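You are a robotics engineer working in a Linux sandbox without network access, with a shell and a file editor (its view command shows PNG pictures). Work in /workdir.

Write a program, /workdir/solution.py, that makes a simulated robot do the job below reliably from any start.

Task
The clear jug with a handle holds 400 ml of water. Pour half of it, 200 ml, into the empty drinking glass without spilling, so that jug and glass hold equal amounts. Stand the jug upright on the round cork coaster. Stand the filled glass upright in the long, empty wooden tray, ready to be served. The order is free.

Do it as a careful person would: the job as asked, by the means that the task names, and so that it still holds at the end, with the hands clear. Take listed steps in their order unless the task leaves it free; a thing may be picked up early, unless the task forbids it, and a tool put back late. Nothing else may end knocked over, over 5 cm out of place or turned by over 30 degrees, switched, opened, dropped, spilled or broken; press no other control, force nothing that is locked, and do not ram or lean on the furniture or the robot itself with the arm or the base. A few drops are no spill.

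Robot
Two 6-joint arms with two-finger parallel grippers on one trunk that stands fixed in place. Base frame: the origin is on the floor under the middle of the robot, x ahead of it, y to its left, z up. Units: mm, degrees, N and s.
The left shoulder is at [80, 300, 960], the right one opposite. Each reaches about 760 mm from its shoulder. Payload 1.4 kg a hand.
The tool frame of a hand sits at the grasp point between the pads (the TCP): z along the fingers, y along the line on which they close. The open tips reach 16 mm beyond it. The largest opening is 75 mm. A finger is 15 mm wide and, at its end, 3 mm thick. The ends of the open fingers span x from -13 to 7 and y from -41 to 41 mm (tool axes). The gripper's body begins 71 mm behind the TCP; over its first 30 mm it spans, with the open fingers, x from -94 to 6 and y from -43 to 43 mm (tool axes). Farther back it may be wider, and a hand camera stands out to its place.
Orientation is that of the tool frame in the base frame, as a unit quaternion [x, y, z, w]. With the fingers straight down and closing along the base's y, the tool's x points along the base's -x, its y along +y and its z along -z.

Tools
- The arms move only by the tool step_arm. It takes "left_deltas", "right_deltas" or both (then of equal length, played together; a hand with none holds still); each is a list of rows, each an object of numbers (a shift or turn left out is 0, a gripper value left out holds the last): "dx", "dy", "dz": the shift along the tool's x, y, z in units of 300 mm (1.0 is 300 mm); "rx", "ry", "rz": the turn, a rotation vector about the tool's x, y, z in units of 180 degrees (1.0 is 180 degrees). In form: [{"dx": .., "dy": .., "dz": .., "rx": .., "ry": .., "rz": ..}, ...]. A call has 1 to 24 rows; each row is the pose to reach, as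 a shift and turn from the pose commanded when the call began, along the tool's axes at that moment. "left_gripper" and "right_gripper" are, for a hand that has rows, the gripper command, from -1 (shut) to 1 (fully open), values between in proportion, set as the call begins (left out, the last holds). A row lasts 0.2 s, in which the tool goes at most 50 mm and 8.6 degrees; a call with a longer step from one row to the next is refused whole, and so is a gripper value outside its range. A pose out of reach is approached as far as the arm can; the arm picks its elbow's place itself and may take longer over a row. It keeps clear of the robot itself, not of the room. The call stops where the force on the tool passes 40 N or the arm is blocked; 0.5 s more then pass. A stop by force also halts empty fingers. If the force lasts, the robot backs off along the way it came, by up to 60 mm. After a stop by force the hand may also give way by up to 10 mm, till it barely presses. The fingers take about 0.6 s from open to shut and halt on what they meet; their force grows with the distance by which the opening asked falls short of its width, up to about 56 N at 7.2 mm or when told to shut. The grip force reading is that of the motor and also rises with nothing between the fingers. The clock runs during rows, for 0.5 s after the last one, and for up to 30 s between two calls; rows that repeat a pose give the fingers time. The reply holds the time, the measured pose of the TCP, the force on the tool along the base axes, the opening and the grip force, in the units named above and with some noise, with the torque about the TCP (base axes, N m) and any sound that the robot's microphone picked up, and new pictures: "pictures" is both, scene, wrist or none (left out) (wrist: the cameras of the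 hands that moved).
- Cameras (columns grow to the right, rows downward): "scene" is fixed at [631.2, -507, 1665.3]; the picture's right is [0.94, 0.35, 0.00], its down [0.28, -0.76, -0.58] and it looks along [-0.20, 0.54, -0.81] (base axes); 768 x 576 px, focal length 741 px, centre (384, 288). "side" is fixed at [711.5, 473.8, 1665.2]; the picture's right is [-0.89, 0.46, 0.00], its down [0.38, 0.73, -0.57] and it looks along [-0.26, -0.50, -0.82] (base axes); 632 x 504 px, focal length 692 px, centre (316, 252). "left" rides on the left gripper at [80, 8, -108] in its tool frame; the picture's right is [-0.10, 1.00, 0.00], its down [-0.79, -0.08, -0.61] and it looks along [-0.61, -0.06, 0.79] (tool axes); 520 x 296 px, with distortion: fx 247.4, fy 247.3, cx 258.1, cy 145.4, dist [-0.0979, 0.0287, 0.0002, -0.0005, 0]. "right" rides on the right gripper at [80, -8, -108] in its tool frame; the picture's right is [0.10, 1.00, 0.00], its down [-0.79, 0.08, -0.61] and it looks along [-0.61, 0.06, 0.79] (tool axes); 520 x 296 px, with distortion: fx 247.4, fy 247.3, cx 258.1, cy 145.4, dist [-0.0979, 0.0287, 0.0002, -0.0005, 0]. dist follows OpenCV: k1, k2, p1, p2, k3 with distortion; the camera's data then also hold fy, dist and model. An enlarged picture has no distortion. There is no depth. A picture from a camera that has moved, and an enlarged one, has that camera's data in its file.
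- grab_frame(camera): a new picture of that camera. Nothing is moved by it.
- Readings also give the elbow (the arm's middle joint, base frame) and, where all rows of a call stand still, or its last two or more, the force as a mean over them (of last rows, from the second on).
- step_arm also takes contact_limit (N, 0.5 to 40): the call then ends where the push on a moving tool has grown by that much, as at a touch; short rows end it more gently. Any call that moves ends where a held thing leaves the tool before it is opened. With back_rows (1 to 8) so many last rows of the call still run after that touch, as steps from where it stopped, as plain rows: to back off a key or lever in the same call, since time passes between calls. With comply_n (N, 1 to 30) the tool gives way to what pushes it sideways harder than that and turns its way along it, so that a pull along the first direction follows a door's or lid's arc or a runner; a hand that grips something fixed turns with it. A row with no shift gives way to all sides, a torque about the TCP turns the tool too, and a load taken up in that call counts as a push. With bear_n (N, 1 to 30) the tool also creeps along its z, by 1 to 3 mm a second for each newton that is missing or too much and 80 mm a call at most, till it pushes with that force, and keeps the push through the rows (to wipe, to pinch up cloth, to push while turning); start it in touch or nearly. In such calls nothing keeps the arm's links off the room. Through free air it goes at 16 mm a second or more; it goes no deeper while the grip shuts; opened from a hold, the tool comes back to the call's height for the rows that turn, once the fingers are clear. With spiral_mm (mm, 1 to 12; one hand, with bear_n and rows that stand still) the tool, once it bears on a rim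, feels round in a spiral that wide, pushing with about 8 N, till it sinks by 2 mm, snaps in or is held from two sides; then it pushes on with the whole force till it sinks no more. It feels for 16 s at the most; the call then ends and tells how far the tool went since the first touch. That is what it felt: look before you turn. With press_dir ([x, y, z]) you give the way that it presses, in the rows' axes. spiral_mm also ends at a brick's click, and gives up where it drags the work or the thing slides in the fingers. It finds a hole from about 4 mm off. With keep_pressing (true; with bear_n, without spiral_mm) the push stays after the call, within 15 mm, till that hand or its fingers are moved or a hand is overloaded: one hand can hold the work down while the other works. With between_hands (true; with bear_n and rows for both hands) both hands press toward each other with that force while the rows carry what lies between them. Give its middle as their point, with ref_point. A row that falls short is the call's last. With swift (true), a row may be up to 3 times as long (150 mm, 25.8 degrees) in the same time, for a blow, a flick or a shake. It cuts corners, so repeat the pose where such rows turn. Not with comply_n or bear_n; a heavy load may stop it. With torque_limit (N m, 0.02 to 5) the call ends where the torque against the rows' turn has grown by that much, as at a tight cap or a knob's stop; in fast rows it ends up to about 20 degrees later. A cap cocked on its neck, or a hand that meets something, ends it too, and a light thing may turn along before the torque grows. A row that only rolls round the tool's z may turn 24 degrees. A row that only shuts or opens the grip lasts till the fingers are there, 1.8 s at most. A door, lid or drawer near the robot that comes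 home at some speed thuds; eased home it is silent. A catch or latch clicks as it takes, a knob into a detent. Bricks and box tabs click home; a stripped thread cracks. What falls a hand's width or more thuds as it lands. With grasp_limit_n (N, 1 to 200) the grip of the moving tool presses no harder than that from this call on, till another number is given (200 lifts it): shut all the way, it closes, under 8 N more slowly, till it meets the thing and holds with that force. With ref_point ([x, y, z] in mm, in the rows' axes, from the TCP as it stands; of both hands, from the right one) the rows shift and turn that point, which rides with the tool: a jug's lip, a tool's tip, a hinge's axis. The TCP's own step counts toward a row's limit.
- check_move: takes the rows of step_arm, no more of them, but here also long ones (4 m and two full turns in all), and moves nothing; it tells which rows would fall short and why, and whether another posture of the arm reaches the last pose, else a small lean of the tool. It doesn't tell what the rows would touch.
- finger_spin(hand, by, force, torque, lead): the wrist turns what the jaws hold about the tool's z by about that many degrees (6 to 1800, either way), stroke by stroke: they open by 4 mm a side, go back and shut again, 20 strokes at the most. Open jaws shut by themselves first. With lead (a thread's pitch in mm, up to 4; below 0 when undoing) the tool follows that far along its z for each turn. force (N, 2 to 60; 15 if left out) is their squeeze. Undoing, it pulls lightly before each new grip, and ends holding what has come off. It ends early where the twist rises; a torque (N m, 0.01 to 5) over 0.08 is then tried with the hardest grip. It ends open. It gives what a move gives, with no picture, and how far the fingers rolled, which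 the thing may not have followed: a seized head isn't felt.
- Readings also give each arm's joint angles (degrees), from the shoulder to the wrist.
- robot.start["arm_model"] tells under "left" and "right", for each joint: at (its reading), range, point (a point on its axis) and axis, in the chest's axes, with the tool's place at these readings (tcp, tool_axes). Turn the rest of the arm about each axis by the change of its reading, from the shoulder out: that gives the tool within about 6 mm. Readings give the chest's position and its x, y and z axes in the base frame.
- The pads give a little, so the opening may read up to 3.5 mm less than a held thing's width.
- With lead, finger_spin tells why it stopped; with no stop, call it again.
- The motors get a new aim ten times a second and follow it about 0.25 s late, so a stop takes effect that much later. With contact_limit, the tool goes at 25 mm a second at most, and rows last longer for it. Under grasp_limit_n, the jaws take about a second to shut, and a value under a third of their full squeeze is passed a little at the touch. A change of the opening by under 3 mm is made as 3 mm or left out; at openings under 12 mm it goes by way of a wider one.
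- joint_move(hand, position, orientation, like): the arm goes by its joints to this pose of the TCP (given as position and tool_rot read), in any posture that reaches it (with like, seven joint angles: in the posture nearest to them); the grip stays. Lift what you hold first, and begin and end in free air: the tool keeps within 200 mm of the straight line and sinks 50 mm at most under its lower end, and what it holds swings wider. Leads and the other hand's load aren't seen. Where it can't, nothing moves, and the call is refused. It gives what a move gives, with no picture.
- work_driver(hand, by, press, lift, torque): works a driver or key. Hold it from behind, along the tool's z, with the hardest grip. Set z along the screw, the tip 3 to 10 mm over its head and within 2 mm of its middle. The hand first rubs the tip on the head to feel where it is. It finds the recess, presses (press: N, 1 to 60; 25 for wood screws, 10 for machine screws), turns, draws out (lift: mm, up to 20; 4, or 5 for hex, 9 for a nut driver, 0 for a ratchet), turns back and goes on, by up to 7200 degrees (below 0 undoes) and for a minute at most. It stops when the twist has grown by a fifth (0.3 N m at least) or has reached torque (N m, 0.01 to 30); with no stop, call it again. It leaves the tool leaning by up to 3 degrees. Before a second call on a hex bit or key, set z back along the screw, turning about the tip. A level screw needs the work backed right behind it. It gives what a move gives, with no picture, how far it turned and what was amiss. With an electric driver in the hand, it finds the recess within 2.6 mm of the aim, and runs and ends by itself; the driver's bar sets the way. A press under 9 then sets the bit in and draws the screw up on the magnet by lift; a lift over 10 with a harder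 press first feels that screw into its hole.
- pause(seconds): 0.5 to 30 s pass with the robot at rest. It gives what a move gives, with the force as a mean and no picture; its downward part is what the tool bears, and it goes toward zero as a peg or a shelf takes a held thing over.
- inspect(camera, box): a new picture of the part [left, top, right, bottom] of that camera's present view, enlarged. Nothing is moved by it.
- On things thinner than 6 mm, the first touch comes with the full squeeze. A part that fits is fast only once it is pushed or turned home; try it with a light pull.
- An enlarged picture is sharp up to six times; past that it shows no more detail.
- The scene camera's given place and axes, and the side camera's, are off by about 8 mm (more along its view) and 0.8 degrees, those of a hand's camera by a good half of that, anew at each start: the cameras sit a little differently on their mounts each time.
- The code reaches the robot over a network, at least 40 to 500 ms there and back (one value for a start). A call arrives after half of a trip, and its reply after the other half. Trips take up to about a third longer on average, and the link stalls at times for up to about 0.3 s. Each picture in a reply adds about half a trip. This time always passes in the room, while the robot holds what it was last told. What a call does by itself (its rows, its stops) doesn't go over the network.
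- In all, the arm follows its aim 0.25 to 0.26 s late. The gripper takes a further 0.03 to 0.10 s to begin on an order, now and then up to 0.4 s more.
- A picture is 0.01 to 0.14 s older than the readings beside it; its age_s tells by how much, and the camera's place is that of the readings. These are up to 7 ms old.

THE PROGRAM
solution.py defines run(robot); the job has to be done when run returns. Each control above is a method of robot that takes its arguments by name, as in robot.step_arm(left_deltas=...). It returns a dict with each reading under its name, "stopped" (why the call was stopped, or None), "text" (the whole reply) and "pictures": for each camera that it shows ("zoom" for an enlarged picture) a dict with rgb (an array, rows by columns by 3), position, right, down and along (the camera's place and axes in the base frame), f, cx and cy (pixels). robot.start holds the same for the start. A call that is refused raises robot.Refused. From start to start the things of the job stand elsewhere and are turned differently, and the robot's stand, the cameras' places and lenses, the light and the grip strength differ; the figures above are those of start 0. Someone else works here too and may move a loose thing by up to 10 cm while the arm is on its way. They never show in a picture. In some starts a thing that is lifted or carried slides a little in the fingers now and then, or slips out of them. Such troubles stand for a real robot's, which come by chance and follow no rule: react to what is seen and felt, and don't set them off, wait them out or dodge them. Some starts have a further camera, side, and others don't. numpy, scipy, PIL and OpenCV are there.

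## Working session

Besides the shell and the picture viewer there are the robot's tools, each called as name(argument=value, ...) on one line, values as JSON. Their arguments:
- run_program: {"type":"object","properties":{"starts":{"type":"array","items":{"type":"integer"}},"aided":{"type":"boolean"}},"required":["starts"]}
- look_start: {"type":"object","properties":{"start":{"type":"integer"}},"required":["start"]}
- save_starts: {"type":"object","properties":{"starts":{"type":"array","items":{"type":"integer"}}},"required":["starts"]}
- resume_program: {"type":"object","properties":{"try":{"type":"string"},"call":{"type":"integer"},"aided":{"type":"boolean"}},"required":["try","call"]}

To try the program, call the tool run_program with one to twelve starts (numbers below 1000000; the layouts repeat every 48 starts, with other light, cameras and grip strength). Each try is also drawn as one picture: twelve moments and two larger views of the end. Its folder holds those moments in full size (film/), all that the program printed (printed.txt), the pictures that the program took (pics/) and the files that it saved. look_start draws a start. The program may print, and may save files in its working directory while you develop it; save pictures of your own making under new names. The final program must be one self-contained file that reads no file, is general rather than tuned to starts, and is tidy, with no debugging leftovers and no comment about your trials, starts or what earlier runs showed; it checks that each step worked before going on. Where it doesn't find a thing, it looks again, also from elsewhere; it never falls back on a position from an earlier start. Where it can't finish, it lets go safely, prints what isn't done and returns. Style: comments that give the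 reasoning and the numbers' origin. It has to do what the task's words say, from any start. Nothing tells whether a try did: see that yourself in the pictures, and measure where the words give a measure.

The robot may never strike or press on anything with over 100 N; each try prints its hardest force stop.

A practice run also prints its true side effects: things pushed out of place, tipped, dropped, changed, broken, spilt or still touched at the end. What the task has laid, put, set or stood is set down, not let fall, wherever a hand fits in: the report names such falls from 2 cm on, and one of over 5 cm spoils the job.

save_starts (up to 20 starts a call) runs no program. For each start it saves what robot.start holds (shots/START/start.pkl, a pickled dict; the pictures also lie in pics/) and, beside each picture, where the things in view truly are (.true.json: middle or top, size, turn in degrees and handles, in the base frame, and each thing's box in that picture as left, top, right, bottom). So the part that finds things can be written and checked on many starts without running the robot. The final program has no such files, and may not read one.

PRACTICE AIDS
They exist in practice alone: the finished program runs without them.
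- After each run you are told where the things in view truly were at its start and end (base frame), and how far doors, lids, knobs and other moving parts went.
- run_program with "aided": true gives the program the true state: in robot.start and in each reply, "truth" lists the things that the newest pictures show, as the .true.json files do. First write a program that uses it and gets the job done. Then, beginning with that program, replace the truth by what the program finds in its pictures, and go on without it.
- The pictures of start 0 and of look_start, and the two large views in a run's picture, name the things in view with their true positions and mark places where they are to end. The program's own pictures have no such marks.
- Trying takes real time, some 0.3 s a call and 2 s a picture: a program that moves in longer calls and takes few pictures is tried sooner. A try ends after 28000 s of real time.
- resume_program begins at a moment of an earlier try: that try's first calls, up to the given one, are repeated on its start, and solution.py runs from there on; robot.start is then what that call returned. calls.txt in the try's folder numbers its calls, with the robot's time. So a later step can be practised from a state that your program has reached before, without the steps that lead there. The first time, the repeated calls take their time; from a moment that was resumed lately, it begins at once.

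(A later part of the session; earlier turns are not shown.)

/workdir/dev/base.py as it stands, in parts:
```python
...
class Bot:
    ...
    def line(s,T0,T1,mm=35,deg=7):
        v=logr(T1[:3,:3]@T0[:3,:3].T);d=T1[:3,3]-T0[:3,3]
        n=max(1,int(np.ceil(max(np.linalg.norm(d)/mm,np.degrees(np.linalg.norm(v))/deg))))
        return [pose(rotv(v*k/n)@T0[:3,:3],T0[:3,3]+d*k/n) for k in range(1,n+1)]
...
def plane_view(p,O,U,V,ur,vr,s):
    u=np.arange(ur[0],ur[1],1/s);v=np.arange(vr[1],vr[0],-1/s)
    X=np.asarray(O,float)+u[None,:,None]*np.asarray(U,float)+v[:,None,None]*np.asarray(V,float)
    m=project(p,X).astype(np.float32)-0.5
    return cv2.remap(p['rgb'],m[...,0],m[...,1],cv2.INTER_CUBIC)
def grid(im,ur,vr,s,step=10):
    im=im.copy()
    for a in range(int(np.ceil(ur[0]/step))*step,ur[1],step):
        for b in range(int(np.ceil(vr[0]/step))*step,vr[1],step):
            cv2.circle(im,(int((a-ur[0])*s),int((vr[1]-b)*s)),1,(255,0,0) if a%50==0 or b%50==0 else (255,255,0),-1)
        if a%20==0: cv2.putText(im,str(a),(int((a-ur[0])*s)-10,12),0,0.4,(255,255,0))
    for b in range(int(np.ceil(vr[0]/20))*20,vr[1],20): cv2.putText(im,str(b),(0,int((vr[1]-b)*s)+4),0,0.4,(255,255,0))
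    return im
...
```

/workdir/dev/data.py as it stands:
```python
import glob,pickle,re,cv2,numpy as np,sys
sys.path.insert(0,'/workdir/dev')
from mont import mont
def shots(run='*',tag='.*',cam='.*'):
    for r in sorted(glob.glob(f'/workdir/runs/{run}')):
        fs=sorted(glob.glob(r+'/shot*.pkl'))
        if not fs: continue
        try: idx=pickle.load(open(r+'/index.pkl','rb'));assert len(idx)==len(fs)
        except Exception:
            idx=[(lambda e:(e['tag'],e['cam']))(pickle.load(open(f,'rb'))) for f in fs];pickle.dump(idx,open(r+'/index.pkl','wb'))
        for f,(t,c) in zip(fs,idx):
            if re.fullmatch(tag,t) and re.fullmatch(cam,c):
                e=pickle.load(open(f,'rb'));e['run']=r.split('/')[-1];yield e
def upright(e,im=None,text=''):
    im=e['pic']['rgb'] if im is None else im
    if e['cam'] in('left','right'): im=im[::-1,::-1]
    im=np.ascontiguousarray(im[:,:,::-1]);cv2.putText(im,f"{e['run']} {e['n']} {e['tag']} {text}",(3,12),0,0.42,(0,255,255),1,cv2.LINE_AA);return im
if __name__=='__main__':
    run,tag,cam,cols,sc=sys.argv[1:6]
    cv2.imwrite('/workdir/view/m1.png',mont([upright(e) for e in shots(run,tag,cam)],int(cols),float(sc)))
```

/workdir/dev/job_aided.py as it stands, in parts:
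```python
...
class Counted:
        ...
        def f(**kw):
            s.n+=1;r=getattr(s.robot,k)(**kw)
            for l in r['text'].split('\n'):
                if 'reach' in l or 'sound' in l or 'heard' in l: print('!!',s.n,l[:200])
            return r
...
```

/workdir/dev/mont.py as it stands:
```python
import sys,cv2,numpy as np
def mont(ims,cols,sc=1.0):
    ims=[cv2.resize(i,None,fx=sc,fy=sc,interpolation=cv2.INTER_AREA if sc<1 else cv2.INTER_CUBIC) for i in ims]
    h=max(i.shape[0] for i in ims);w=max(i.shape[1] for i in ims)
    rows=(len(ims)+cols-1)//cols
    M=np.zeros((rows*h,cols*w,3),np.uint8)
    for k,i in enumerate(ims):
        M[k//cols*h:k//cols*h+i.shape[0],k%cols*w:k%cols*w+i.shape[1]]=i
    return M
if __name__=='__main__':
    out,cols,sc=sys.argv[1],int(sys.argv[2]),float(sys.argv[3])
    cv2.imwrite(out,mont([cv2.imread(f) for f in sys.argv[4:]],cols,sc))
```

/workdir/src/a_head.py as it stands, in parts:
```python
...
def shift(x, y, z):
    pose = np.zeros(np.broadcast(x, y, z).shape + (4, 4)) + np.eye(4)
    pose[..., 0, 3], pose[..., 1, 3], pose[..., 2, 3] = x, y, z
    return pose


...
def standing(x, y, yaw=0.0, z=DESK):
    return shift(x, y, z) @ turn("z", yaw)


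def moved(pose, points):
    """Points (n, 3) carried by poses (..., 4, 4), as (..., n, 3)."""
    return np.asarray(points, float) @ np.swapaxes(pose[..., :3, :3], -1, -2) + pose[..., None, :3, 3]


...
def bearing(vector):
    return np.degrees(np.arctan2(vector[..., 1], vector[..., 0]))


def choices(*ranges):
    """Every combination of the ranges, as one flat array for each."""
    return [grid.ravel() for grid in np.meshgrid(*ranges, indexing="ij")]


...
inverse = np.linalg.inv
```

View /workdir/view/m1.png

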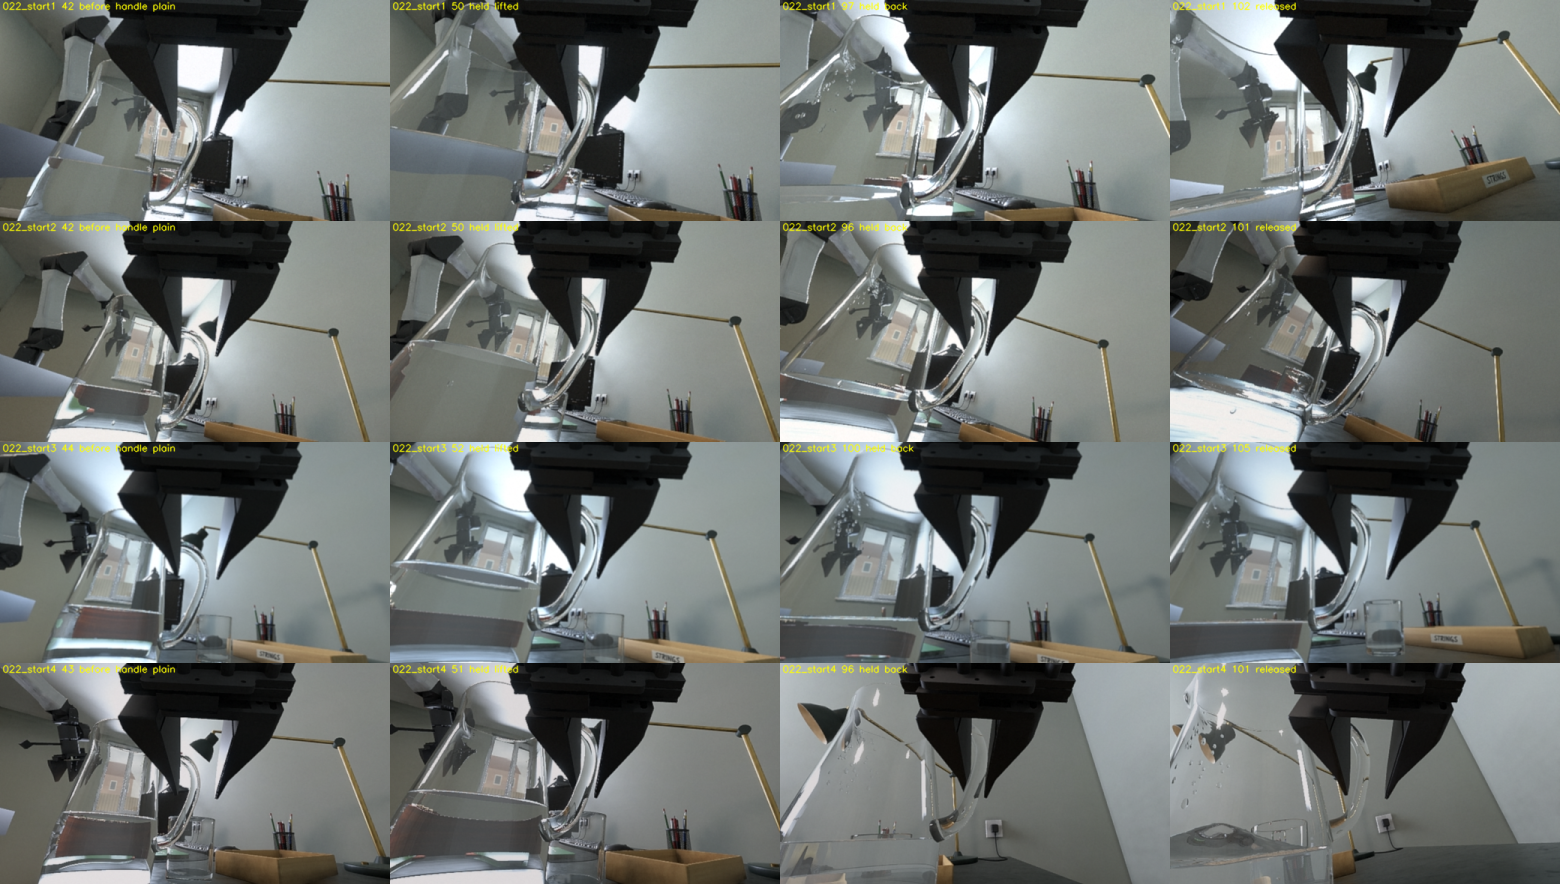

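```bash
cd /workdir; cat > dev/eng0.py <<'E'
import sys;sys.path.insert(0,'/workdir/dev')
exec(open('/workdir/src/a_head.py').read())
from data import *
import time
class View:
    K=12
    def __init__(s,p):
        s.rgb=p['rgb'].astype(np.float32);s.camera=np.eye(4);s.camera[:3]=np.c_[p['right'],p['down'],p['along'],p['position']]
        s.f,s.c=p['f'],np.array([p['cx'],p['cy']])-0.5;s.cache={}
    def pixels(s,pose,pts):
        l=moved(inverse(s.camera)@pose,pts);return s.c+s.f*l[...,:2]/l[...,2:].clip(1)
    def lines(s,sig,blur):
        key=(round(sig,1),round(blur,1))
        if key in s.cache: return s.cache[key]
        if blur>0:
            m=s.lines(sig,0);out=np.array([cv2.GaussianBlur(a,None,blur) for a in m])
        else:
            g=s.rgb.mean(2);r=int(3*3*sig);y,x=np.mgrid[-r:r+1,-r:r+1];R=[]
            for a in np.arange(s.K)*np.pi/s.K:
                u,v=x*np.cos(a)+y*np.sin(a),y*np.cos(a)-x*np.sin(a)
                k=v*np.exp(-(v/sig)**2/2-(u/(3*sig))**2/2);R.append(abs(cv2.filter2D(g,-1,(k/abs(k).sum()).astype(np.float32))))
            R=np.array(R);R=R/(R+3*np.median(R)+0.5*R.max(0))
            out=R-R.mean(0)
        s.cache[key]=out;return out
    def support(s,pose,segs,maps):
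        # segs (...,n,2,3)
        px=s.pixels(pose,segs.reshape(*segs.shape[:-3],-1,3));a,b=px[...,0::2,:],px[...,1::2,:]
        m=(a+b)/2;k=np.rint(bearing(b-a)*s.K/180).astype(int)%s.K
        h,w=maps.shape[1:];x,y=m[...,0],m[...,1];ins=(x>=0)&(y>=0)&(x<w-1)&(y<h-1)
        x=x*ins;y=y*ins;i,j=y.astype(int),x.astype(int);fy,fx=y-i,x-j;idx=(k*h+i)*w+j;F=maps.ravel()
        return ins*((F[idx]*(1-fx)+F[idx+1]*fx)*(1-fy)+(F[idx+w]*(1-fx)+F[idx+w+1]*fx)*fy)
def segs(line): return np.stack([line[...,:-1,:],line[...,1:,:]],-2)
def circle(r,z,n=48,a0=0,span=360):
    a=np.radians(np.asarray(a0)[...,None]+np.linspace(0,span,n+1));return np.stack(np.broadcast_arrays(r*np.cos(a),r*np.sin(a),z+0*a),-1)
def sides(eye,z,r):
    sl=np.gradient(r,z);off=np.arccos(np.clip((r+sl*(eye[...,2:]-z))/np.hypot(eye[...,:1],eye[...,1:2]),-1,1));az=np.radians(bearing(eye))[...,None]
    return [np.stack([r*np.cos(az+k*off),r*np.sin(az+k*off),z+0*off],-1) for k in(-1,1)]
def tube(eye,line,r):
    n=np.cross(np.gradient(line,axis=0),line-eye[...,None,:]);n*=r/np.linalg.norm(n,axis=-1,keepdims=True);return [line+n,line-n]
def join(parts,shape):
    return np.concatenate([np.broadcast_to(segs(p),shape+segs(p).shape[-3:]) for p in parts],-3)
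def cem(f,mean,sd,it=12,n=200,seed=0,keep=.12):
    rng=np.random.default_rng(seed);mean=np.array(mean,float);A=np.diag(np.array(sd,float)) if np.ndim(sd)==1 else sd
    best=(-1e9,mean)
    for _ in range(it):
        X=mean+rng.standard_normal((n,len(mean)))@A;X[0]=best[1];v=f(X);o=np.argsort(-v)[:int(n*keep)];best=(v[o[0]],X[o[0]])
        D=X[o]-mean;C=0.6*D.T@D/len(o)+0.4*A.T@A;mean=X[o].mean(0);A=np.linalg.cholesky(C+1e-9*np.eye(len(mean))).T
    return best[1],best[0],A
def nudge(X,c):
    T=shift(*(X[...,:3]+c).T);T[...,:3,:3]=Rotation.from_rotvec(X[...,3:6],degrees=True).as_matrix();return T@shift(*-np.asarray(c,float))
def draw(v,pose,parts,im=None,col=(255,0,0),sc=1):
    im=np.ascontiguousarray(v.rgb.astype(np.uint8)) if im is None else im
    for p in parts:
        for q in v.pixels(pose,p): 
            if abs(q).max()<1e4: cv2.circle(im,tuple(np.rint(((q+.5)*sc-.5)*16).astype(int)),12,col,-1,cv2.LINE_AA,4)
    return im
def truepose(e,name):
    for t in e['truth']:
        if t['name']=={'jug':'water jug','glass':'tumbler','coaster':'coaster','tray':'string tray'}[name] and 'centre' in t:
            c=t['centre'];P=standing(c[0],c[1],t['yaw'],c[2]-{'jug':84,'glass':46,'coaster':3,'tray':20}[name])
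            return P@shift(-17.5,0,0) if name=='jug' else P
np.set_printoptions(precision=2,suppress=True,linewidth=170,legacy='1.25')
E
python3 - <<'E'
import sys;sys.path.insert(0,'/workdir/dev')
from eng0 import *
ims=[]
for e in list(shots('022*1','zoom glass|look jug handle|mouth'))[:3]+list(shots('022*2','held lifted')):
    v=View(e['pic']);m=v.lines(1.0,0);print(e['tag'],m.max(),np.percentile(m.max(0),[50,90,99]))
    ims+=[upright(e)[:296*2,:520*2],upright(e,np.repeat((m.max(0)*600).clip(0,255).astype(np.uint8)[...,None],3,2))]
ims=[i[100:500,150:670] if i.shape[0]>400 else i for i in ims]
cv2.imwrite('view/m1.png',mont(ims,2,1.0))
E
```

```text
zoom glass 0.48559454 [0.13 0.21 0.34]
look jug handle 0.43821937 [0.13 0.23 0.33]
mouth 0.44927853 [0.14 0.24 0.33]
held lifted 0.46656942 [0.13 0.25 0.35]
```

View /workdir/view/m1.png

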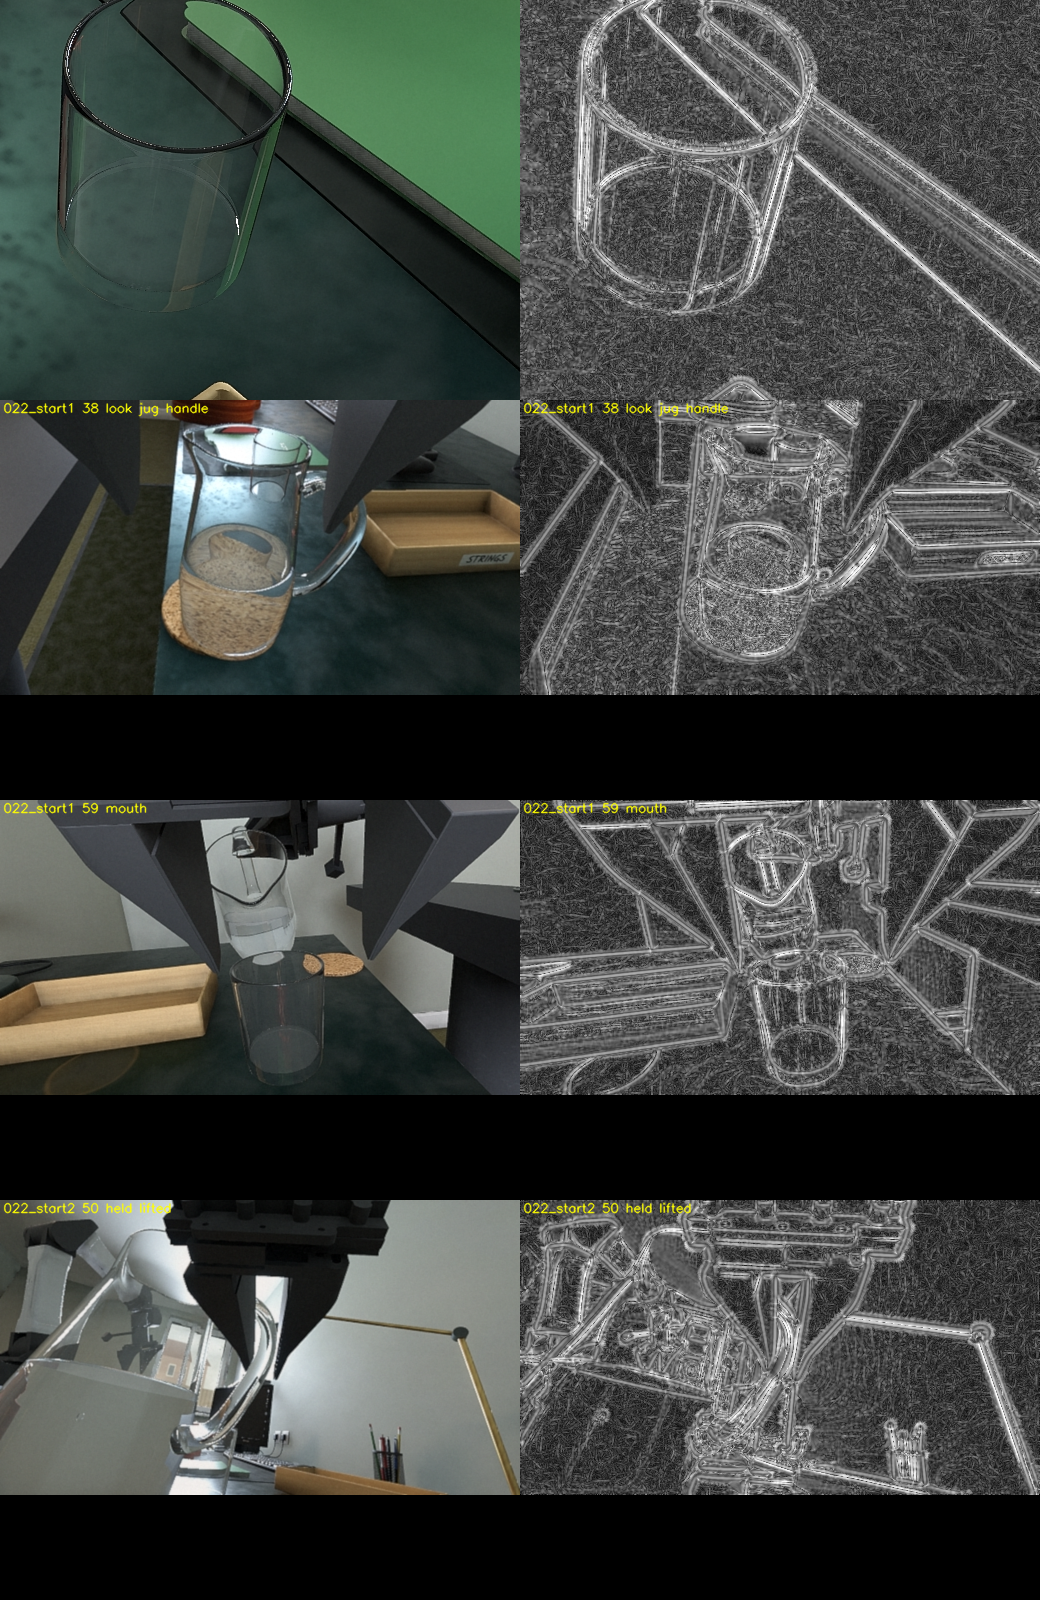

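```bash
cd /workdir; cat > dev/eng1.py <<'E'
from eng0 import *
class View(View):
    FLOOR=6;LOC=2.5;W4=1.0
    def lines(s,sig,blur):
        key=(round(sig,1),round(blur,1))
        if key in s.cache: return s.cache[key]
        if blur>0: out=cv2.GaussianBlur(s.lines(sig,0),None,blur)
        else:
            g=cv2.GaussianBlur(s.rgb.mean(2),None,sig);g=cv2.Scharr(g,-1,0,1)-1j*cv2.Scharr(g,-1,1,0)
            e=abs(g)**2;st=e/(cv2.GaussianBlur(e,None,s.LOC*sig)+s.FLOOR*np.median(e)+1e-3);st=np.sqrt(st)*np.sqrt(e/(e+s.FLOOR*np.median(e)));d=g*g/(e+1e-9)
            out=np.dstack([(st*d).real,(st*d).imag,s.W4*(st*d*d).real,s.W4*(st*d*d).imag]).astype(np.float32)/(1+s.W4)
        s.cache[key]=out;return out
    def support(s,pose,segs,maps):
        px=s.pixels(pose,segs.reshape(*segs.shape[:-3],-1,3)).astype(np.float32);a,b=px[...,0::2,:],px[...,1::2,:]
        t=(b-a).view(np.complex64)[...,0];t=t*t/(abs(t)**2+1e-9);m=((a+b)/2).reshape(-1,a.shape[-2],2)
        v=np.concatenate([cv2.remap(maps,p,None,cv2.INTER_LINEAR) for p in np.array_split(m,len(m)//30000+1)]).view(np.complex64).reshape(*t.shape,2)
        return (v[...,0]*t.conj()+v[...,1]*(t*t).conj()).real
E
python3 - <<'E'
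import sys;sys.path.insert(0,'/workdir/dev')
from eng1 import *
ims=[]
for e in list(shots('022*1','zoom glass|look jug handle|mouth'))[:3]+list(shots('022*2','held lifted')):
    v=View(e['pic']);m=v.lines(1.0,0);a=np.hypot(m[...,0],m[...,1])*2;print(e['tag'],a.max(),np.percentile(a,[50,90,99]))
    h=np.dstack([(np.degrees(np.arctan2(m[...,1],m[...,0]))%360/2),0*a+200,(a*200).clip(0,255)]).astype(np.uint8)
    ims+=[upright(e,cv2.cvtColor(h,cv2.COLOR_HSV2RGB))]
ims=[i[100:396,150:670] if i.shape[0]>400 else i for i in ims]
cv2.imwrite('view/m1.png',mont(ims,2,1.3))
E
```

```text
zoom glass 2.2065165 [0.13 0.75 1.54]
look jug handle 1.9253232 [0.12 0.87 1.57]
mouth 1.9270185 [0.11 0.96 1.68]
held lifted 2.0411413 [0.11 1.03 1.64]
```

View /workdir/view/m1.png

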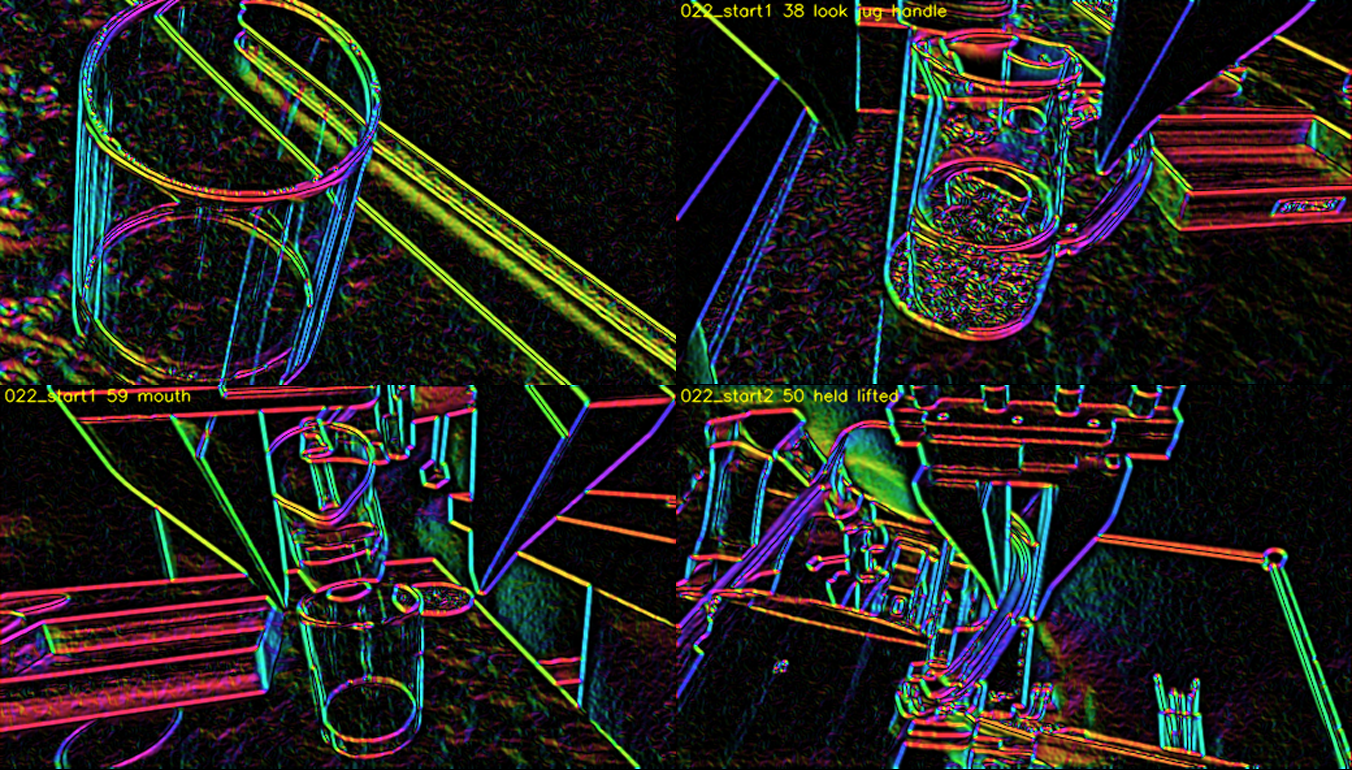

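```bash
cd /workdir; cat > dev/cal1.py <<'E'
from eng1 import *
def glass_parts(eye,g):
    rr,t,r1,r0,fr,fz,br,bz=g;az=bearing(eye)
    return [*tube(eye,circle(rr,92-t),t),*sides(eye,np.linspace(6,88,20),np.linspace(r0,r1,20)),circle(fr,fz,40),circle(br,bz,14,az-60,120)]
def eye_of(v,P): return moved(inverse(P),v.camera[None,:3,3])[...,0,:]
def sc(v,P,parts,g,maps): return v.support(P,join(parts(eye_of(v,P),g),P.shape[:-2]),maps).mean(-1)
def fit(v,P0,parts,g,h,first=True,yaw=0.01,tilt=3):
    s=v.f/np.linalg.norm(P0[:3,3]-v.camera[:3,3]);c=[0,0,h/2];x=np.zeros(6)
    if first:
        X=np.c_[tuple(choices(np.arange(-30,31,3),np.arange(-30,31,3),(-12,0,12),[0],[0],[0]))].astype(float);val=sc(v,P0@nudge(X,c),parts,g,v.lines(1,2*s));res=[]
        for k in np.argsort(-val)[[0,3,8,20]]:
            x,val_,A=cem(lambda X:sc(v,P0@nudge(X,c),parts,g,v.lines(1,1.2*s)),X[k],[3,3,5,tilt,tilt,yaw],8,150)
            res.append(cem(lambda X:sc(v,P0@nudge(X,c),parts,g,v.lines(1,0.4*s)),x,A*1.5,8,150))
        x,val,A=max(res,key=lambda r:r[1])
    else: x,val,A=cem(lambda X:sc(v,P0@nudge(X,c),parts,g,v.lines(1,0.3*s)),x,[.7,.7,.7,.5,.5,min(yaw,1)],10,150)
    return P0@nudge(x,c),val
if __name__=='__main__':
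    g=np.array([38,1.3,39.5,36,33.5,10,35,0.]);E=list(shots('022*','zoom glass|empty'));V=[View(e['pic']) for e in E];P=[truepose(e,'glass') for e in E]
    for it in range(4):
        R=[fit(v,p,glass_parts,g,92,it==0) for v,p in zip(V,P)];P=[r[0] for r in R];print(np.array([r[1] for r in R]))
        f=lambda G:np.array([np.mean([sc(v,p,glass_parts,q,v.lines(1,0.5)) for v,p in zip(V,P)]) for q in G])
        g=cem(f,g,[.4,.3,.5,.5,.7,1,.7,.7],8,60)[0];print(g)
    for e,p in zip(E,P): d=inverse(truepose(e,'glass'))@p;print(e['tag'],d[:3,3],d[:2,2]*57,np.linalg.norm(p[:3,3]-e['pic']['position'])/np.linalg.norm(truepose(e,'glass')[:3,3]-e['pic']['position']))
    ims=[]
    for e,v,p in list(zip(E,V,P))[:4]:
        im=draw(v,p,glass_parts(eye_of(v,p),g),cv2.resize(e['pic']['rgb'],None,fx=2,fy=2,interpolation=cv2.INTER_CUBIC),sc=2);u=(v.pixels(p,[[0,0,46]])[0]*2).astype(int);im=im[max(0,u[1]-350):u[1]+350,max(0,u[0]-300):u[0]+300];ims.append(upright(e,(im.astype(float)*1.6).clip(0,255).astype(np.uint8)))
    cv2.imwrite('/workdir/view/m1.png',mont(ims,2,1))
E
cd dev; time python3 cal1.py
```

```text
[0.55 0.62 0.59 0.67 0.53 0.58 0.61 0.65]
[38.09  1.11 39.59 35.81 33.25 10.19 35.22  0.06]
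[0.62 0.68 0.64 0.76 0.6  0.64 0.68 0.75]
[38.17  0.95 39.73 35.69 33.12 10.19 35.03 -0.04]
[0.63 0.73 0.67 0.78 0.63 0.67 0.72 0.76]
[38.34  0.76 39.76 35.6  32.94 10.01 34.92 -0.22]
[0.65 0.77 0.72 0.82 0.67 0.71 0.78 0.76]
[38.37  0.67 39.77 35.56 32.87 10.02 34.98 -0.18]
zoom glass [-12.17  27.47  -4.96] [ 0.51 -2.25] 1.0149458772851503
empty [6.98 3.12 7.06] [1.91 0.57] 0.9634752959833729
zoom glass [-1.08  7.47 -7.5 ] [-1.3  -0.39] 1.0066962414831908
empty [ 1.82 -4.41  5.35] [ 1.4 -0.4] 0.9760678373091753
zoom glass [-1.43 26.46  4.98] [0.21 0.48] 0.9811430240238916
empty [ 3.94  5.86 -4.19] [-0.91 -1.18] 1.0236835964302737
zoom glass [  7.51 -19.3   -1.64] [-1.38  1.55] 1.0110733360554365
empty [  4.6  -10.51   0.67] [-4.61 -1.17] 0.9706135994891191
real	0m14.143s
user	0m13.750s
sys	0m0.444s
```

View /workdir/view/m1.png

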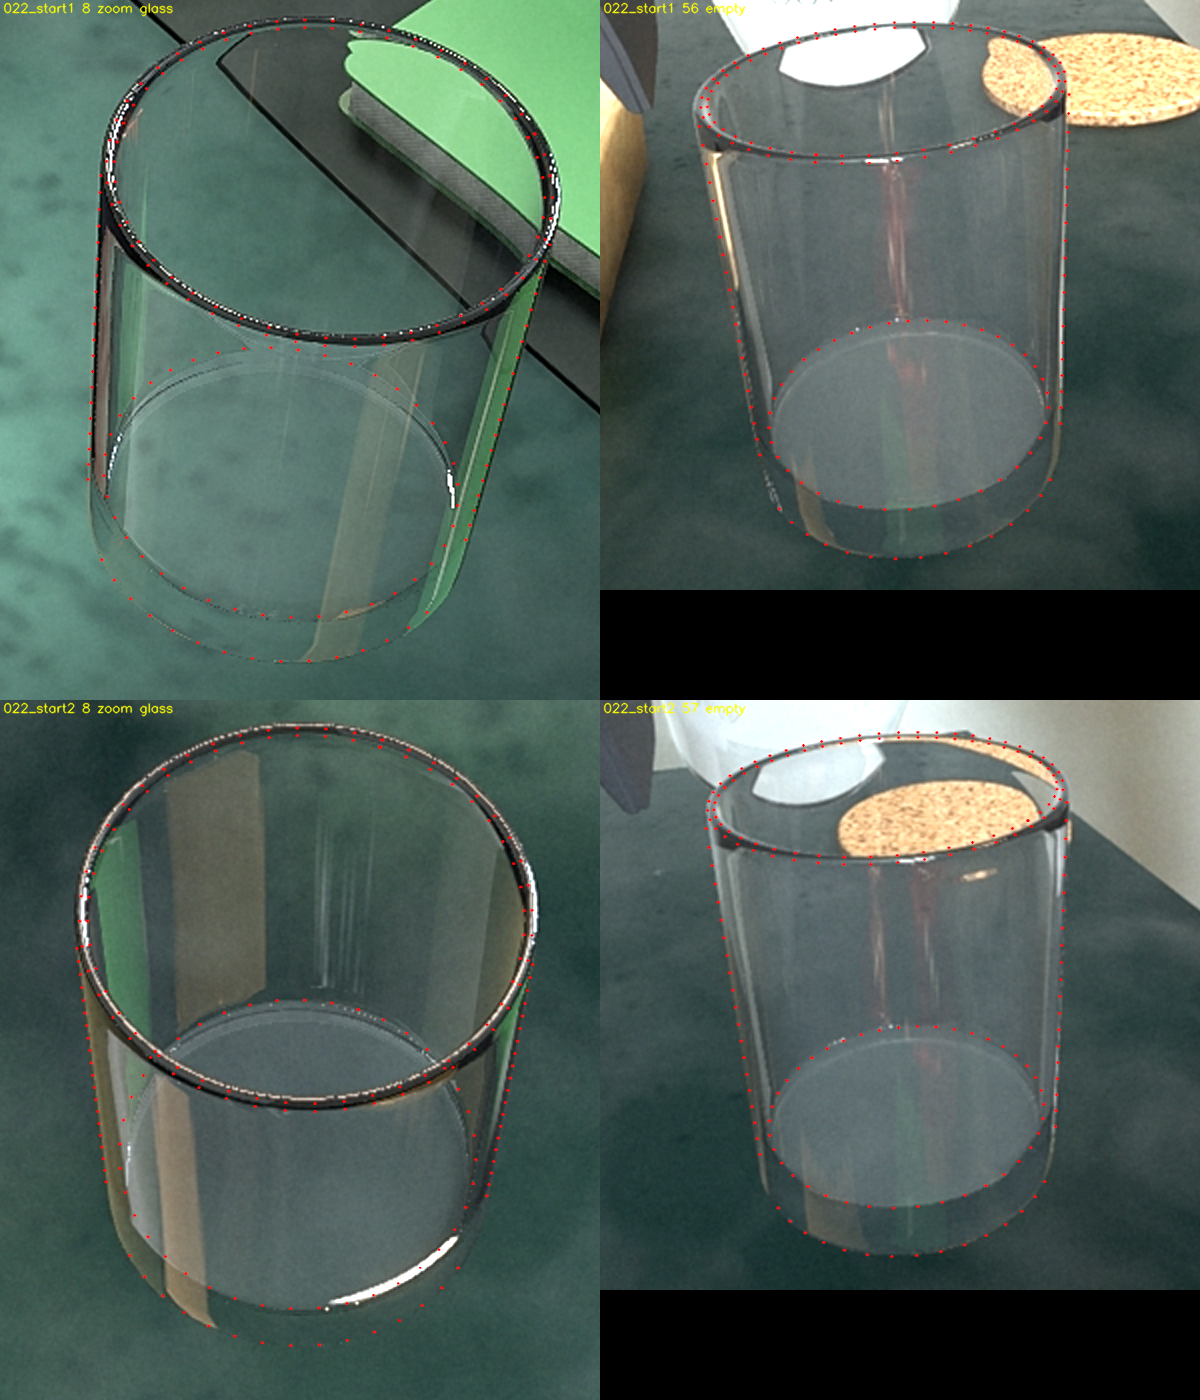

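```bash
cd /workdir; cat > dev/cal2.py <<'E'
from cal1 import *
from scipy.interpolate import CubicSpline
ZK=np.array([3,20,40,65,90,115,140,163.])
def jug_parts(eye,g,foot=True):
    prof=g[:8];rr,t,top,sa,sw,sh,br,bz,hr=g[8:17];H=g[17:].reshape(-1,2);az=bearing(eye)
    z=np.linspace(5,150,30);a=np.radians(np.linspace(0,360,61));b=np.exp(-((np.degrees(a)-180)/sw)**2)
    rim=np.c_[(rr+sa*b)*np.cos(a),(rr+sa*b)*np.sin(a),top+sh*b];h=CubicSpline(np.arange(len(H)),H)(np.linspace(0,len(H)-1,25))
    return [*tube(eye,rim,t),*sides(eye,z,CubicSpline(ZK,prof)(z)),*tube(eye,np.c_[h[:,0],0*h[:,0],h[:,1]],hr),circle(br,bz,18,az-60,120)]
G0=np.array([43,45,45.5,44,41,38,35.5,38, 37,0.8,165,14,22,2,42,0,7, 48,147,68,138,80,115,76,88,62,64,50,52.])
if __name__=='__main__':
    g=G0.copy();E=[e for e in shots('022*','zoom jug|look jug|look jug handle|over jug|before handle|on coaster|look jug after') if truepose(e,'jug') is not None];V=[View(e['pic']) for e in E];P=[truepose(e,'jug') for e in E]
    for it in range(5):
        R=[fit(v,p,jug_parts,g,166,it in(0,2),3) for v,p in zip(V,P)];P=[r[0] for r in R];print(np.array([r[1] for r in R]))
        bl=[1.5,1,.7,.5,.5][it]
        f=lambda G:np.array([np.mean([sc(v,p,jug_parts,q,v.lines(1,bl)) for v,p in zip(V,P)]) for q in G])
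        for idx,sd in((np.arange(8),.6),(np.arange(8,16),[.5,.15,.5,1,2,.7,.7,.7]),(np.arange(16,29),np.r_[.4,[1.5]*12])):
            def ff(X):
                G=np.tile(g,(len(X),1));G[:,idx]=X;return f(G)
            g[idx]=cem(ff,g[idx],np.ones(len(idx))*sd,5,40,keep=.2,seed=it)[0]
        print(repr(g))
    for e,p in zip(E,P): d=inverse(truepose(e,'jug'))@p;print(e['tag'],d[:3,3],d[:2,2]*57,bearing(d[:3,0]).round(1),(np.linalg.norm(p[:3,3]-e['pic']['position'])/np.linalg.norm(truepose(e,'jug')[:3,3]-e['pic']['position'])).round(3))
    pickle.dump((g,P),open('/workdir/view/cal2.pkl','wb'));ims=[]
    for e,v,p in list(zip(E,V,P))[:14]:
        im=draw(v,p,jug_parts(eye_of(v,p),g));u=(v.pixels(p,[[10,0,84]])[0]).astype(int).clip([200,200],None);im=im[u[1]-200:u[1]+200,u[0]-200:u[0]+190] if e['cam'] in('scene','side') else im[:,65:455];ims.append(upright(e,im))
    cv2.imwrite('/workdir/view/m1.png',mont(ims,4,1))
E
cd dev; time python3 cal2.py
```

```text
[0.59 0.74 0.49 0.57 0.65 0.3  0.47 0.62 0.52 0.61 0.47 0.56 0.54 0.3  0.54 0.49 0.58 0.75 0.49 0.46 0.49 0.34 0.5  0.49 0.52 0.6  0.4  0.52 0.61 0.33 0.48 0.65]
array([ 42.74,  44.31,  45.4 ,  44.2 ,  41.04,  38.21,  36.55,  38.37,  37.38,  -0.01, 164.54,  10.58,  16.32,   1.36,  42.59,   1.16,   7.01,  47.39, 146.01,  68.03,
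       137.47,  79.5 , 115.58,  74.84,  88.4 ,  63.19,  63.07,  49.55,  54.39])
[0.7  0.84 0.65 0.74 0.72 0.34 0.59 0.79 0.67 0.7  0.58 0.61 0.66 0.34 0.68 0.59 0.71 0.89 0.57 0.56 0.58 0.38 0.67 0.59 0.69 0.7  0.5  0.68 0.7  0.4  0.6  0.76]
array([ 42.74,  44.31,  45.4 ,  44.2 ,  41.04,  38.21,  36.55,  38.37,  37.37,  -0.03, 164.46,   9.89,  17.53,   0.93,  42.34,   0.82,   7.01,  47.39, 146.01,  68.03,
       137.47,  79.5 , 115.58,  74.84,  88.4 ,  63.19,  63.07,  49.55,  54.39])
[0.68 0.88 0.61 0.72 0.74 0.39 0.56 0.78 0.64 0.68 0.57 0.6  0.65 0.33 0.66 0.58 0.68 0.88 0.6  0.54 0.59 0.39 0.66 0.59 0.66 0.67 0.54 0.65 0.68 0.38 0.59 0.82]
array([ 42.74,  44.31,  45.4 ,  44.2 ,  41.04,  38.21,  36.55,  38.37,  37.37,  -0.03, 164.46,   9.89,  17.53,   0.93,  42.34,   0.82,   7.14,  47.73, 144.99,  68.49,
       137.54,  79.16, 114.67,  73.71,  86.21,  63.91,  63.74,  48.81,  55.09])
[0.73 0.91 0.65 0.75 0.76 0.42 0.59 0.79 0.69 0.71 0.6  0.62 0.68 0.37 0.7  0.59 0.73 0.89 0.62 0.57 0.61 0.41 0.69 0.61 0.71 0.69 0.56 0.7  0.71 0.38 0.62 0.84]
array([ 42.57,  44.24,  45.4 ,  44.22,  41.09,  38.33,  36.62,  38.22,  37.37,  -0.03, 164.46,   9.89,  17.53,   0.93,  42.34,   0.82,   7.14,  47.73, 144.99,  68.49,
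       137.54,  79.16, 114.67,  73.71,  86.21,  63.91,  63.74,  48.81,  55.09])
[0.73 0.92 0.65 0.75 0.76 0.42 0.59 0.79 0.7  0.72 0.6  0.62 0.67 0.37 0.7  0.59 0.74 0.9  0.62 0.57 0.61 0.41 0.69 0.61 0.72 0.69 0.56 0.7  0.71 0.38 0.63 0.84]
array([ 42.57,  44.24,  45.4 ,  44.22,  41.09,  38.33,  36.62,  38.22,  37.37,  -0.03, 164.46,   9.89,  17.53,   0.93,  42.34,   0.82,   7.14,  47.73, 144.99,  68.49,
       137.54,  79.16, 114.67,  73.71,  86.21,  63.91,  63.74,  48.81,  55.09])
zoom jug [  1.52 -18.44  36.45] [2.47 1.82] 0.3 0.965
look jug [-17.69   0.27   6.78] [ 0.42 -1.92] -1.7 0.952
over jug [-12.59   5.54   6.32] [ 0.31 -1.53] -0.0 0.959
on coaster [ -3.69 -17.35  30.66] [2.47 0.17] 2.0 0.977
look jug handle [-9.92 -8.31 10.49] [ 2.63 -1.6 ] 2.0 0.962
before handle [-9.77 -7.14  4.11] [ 2.83 -1.73] -3.5 0.986
on coaster [-32.97 -13.2   11.78] [4.83 1.39] 0.6 1.009
look jug after [-11.89  -6.06   9.17] [ 1.76 -2.08] -5.4 0.965
zoom jug [  1.18 -15.65  39.85] [ 0.88 -1.85] -1.2 0.957
look jug [ 0.32 -0.84 -6.63] [-0.02 -1.31] -2.6 1.015
over jug [-0.9   2.67  1.5 ] [-0.74 -0.61] -3.2 0.993
on coaster [32.43 -5.29 38.93] [-1.4  -0.49] 0.5 0.952
look jug handle [-3.77 -8.67 -5.42] [1.27 2.29] -4.1 0.994
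before handle [-0.    6.19  4.49] [0.23 3.91] 10.4 1.019
on coaster [21.36 -3.28 38.94] [ 1.88 -0.16] 0.0 0.957
look jug after [-4.93 -7.03 -6.38] [1.64 2.32] -4.4 0.999
zoom jug [-40.01  15.27  38.15] [-0.95  0.05] 1.2 0.944
look jug [ 5.25 -9.52  9.07] [1.63 1.82] -0.7 0.966
over jug [-1.01 -4.24  6.65] [1.1  0.78] -0.3 0.978
on coaster [ 51.38 -13.53  37.18] [ 0.79 -0.16] 1.4 0.942
look jug handle [ 2.64 -8.03  5.59] [-1.2   0.58] -4.5 0.972
before handle [ 4.56 -3.35  3.16] [-2.99  1.5 ] 3.3 0.973
on coaster [ 45.72 -16.81  35.46] [ 1.86 -0.4 ] 0.3 0.946
look jug after [ 0.54 -3.97  5.59] [-1.5   0.18] -5.4 0.98
zoom jug [13.6   4.38 24.32] [ 0.32 -2.39] -3.0 0.976
look jug [  7.8  -12.4   15.51] [-4.57  2.08] -1.3 0.991
over jug [ 20.81 -12.21  14.42] [-5.2   3.23] 1.0 1.003
on coaster [ 7.4  13.87 29.05] [ 2.38 -0.74] 0.6 0.974
look jug handle [-0.94 14.49 15.9 ] [-2.09 -4.49] -8.1 0.998
before handle [-7.47  4.53 10.56] [ 0.2  -6.49] 16.1 1.019
on coaster [-6.36 15.16 27.85] [1.69 1.17] -0.3 0.976
look jug after [-30.87   0.95   9.31] [ 4.59 -3.58] -0.8 0.964
real	2m8.983s
user	2m5.691s
sys	0m2.290s
```

View /workdir/view/m1.png

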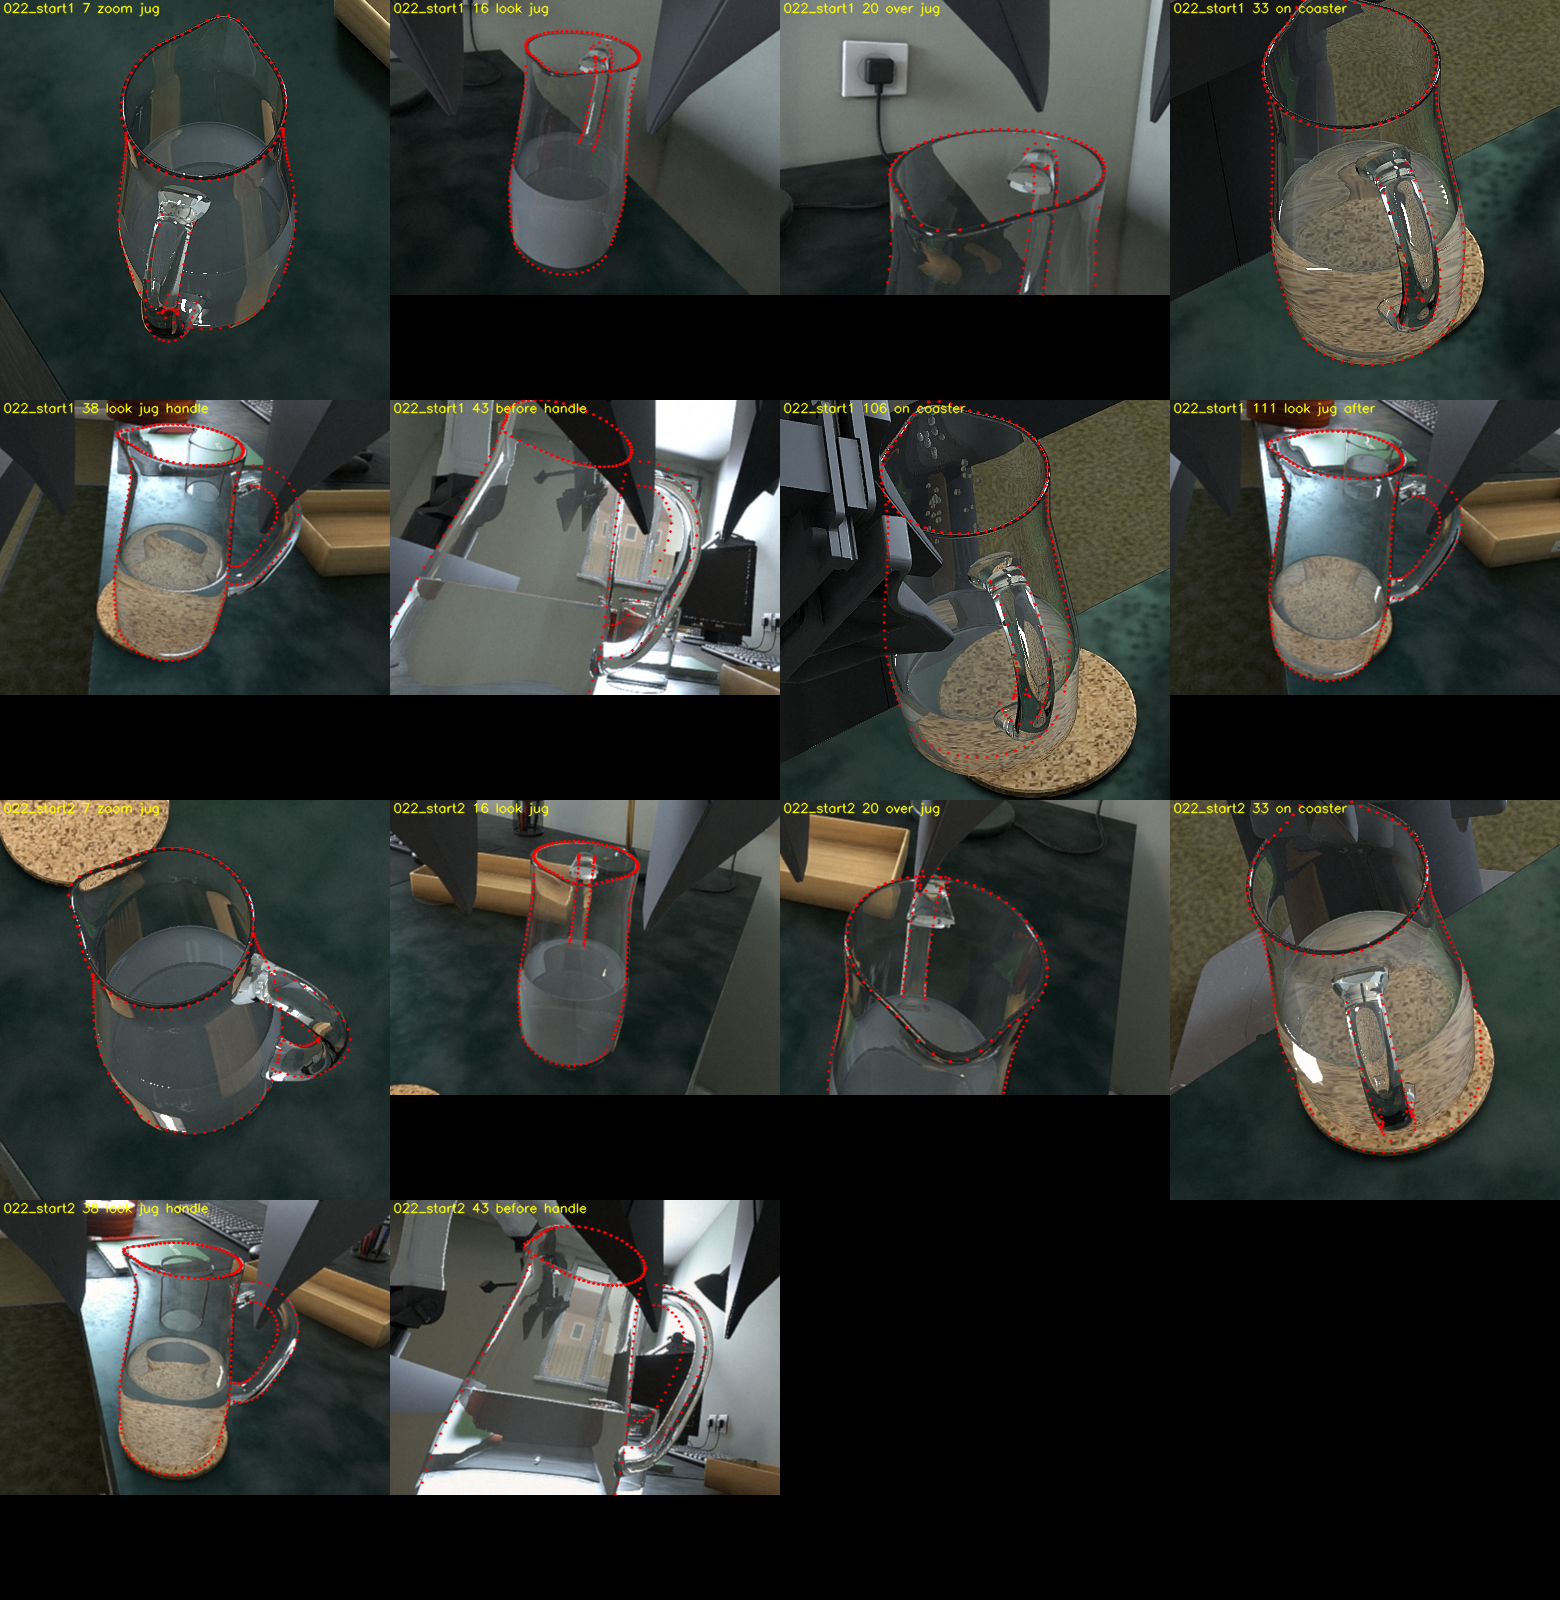

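```bash
cd /workdir/dev; cat > cal3.py <<'E'
from cal2 import *
from base import plane_view,grid
g,P=pickle.load(open('/workdir/view/cal2.pkl','rb'))
E=[e for e in shots('022*','zoom jug|look jug|look jug handle|over jug|before handle|on coaster|look jug after') if truepose(e,'jug') is not None]
ims=[]
for k in (12,15,23):
    e,p=E[k],P[k];cam=e['pic']['position'];p=p.copy();c=moved(p,[[0,0,164.5]])[0];c2=cam+(c-cam)*1.04;p[:3,3]=c2-p[:3,2]*167
    im=plane_view(e['pic'],p[:3,3],p[:3,0],p[:3,2],(-65,100),(-25,190),3.2);ims.append(grid((im*1.2).clip(0,255).astype(np.uint8),(-65,100),(-25,190),3.2)[:,:,::-1])
for k in (0,8,24):
    e,p=E[k],P[k];cam=e['pic']['position'];T=truepose(e,'jug');c=moved(p,[[0,0,164.5]])[0];c2=cam+(c-cam)*np.linalg.norm(moved(T,[[0,0,166]])[0]-cam)/np.linalg.norm(c-cam)
    im=plane_view(e['pic'],c2,T[:3,0],T[:3,1],(-60,45),(-50,50),5);ims.append(grid((im*1.8).clip(0,255).astype(np.uint8),(-60,45),(-50,50),5)[:,:,::-1])
cv2.imwrite('/workdir/view/m1.png',mont(ims,3,1)[:1200])
E
python3 cal3.py
```

```text
(no output)
```

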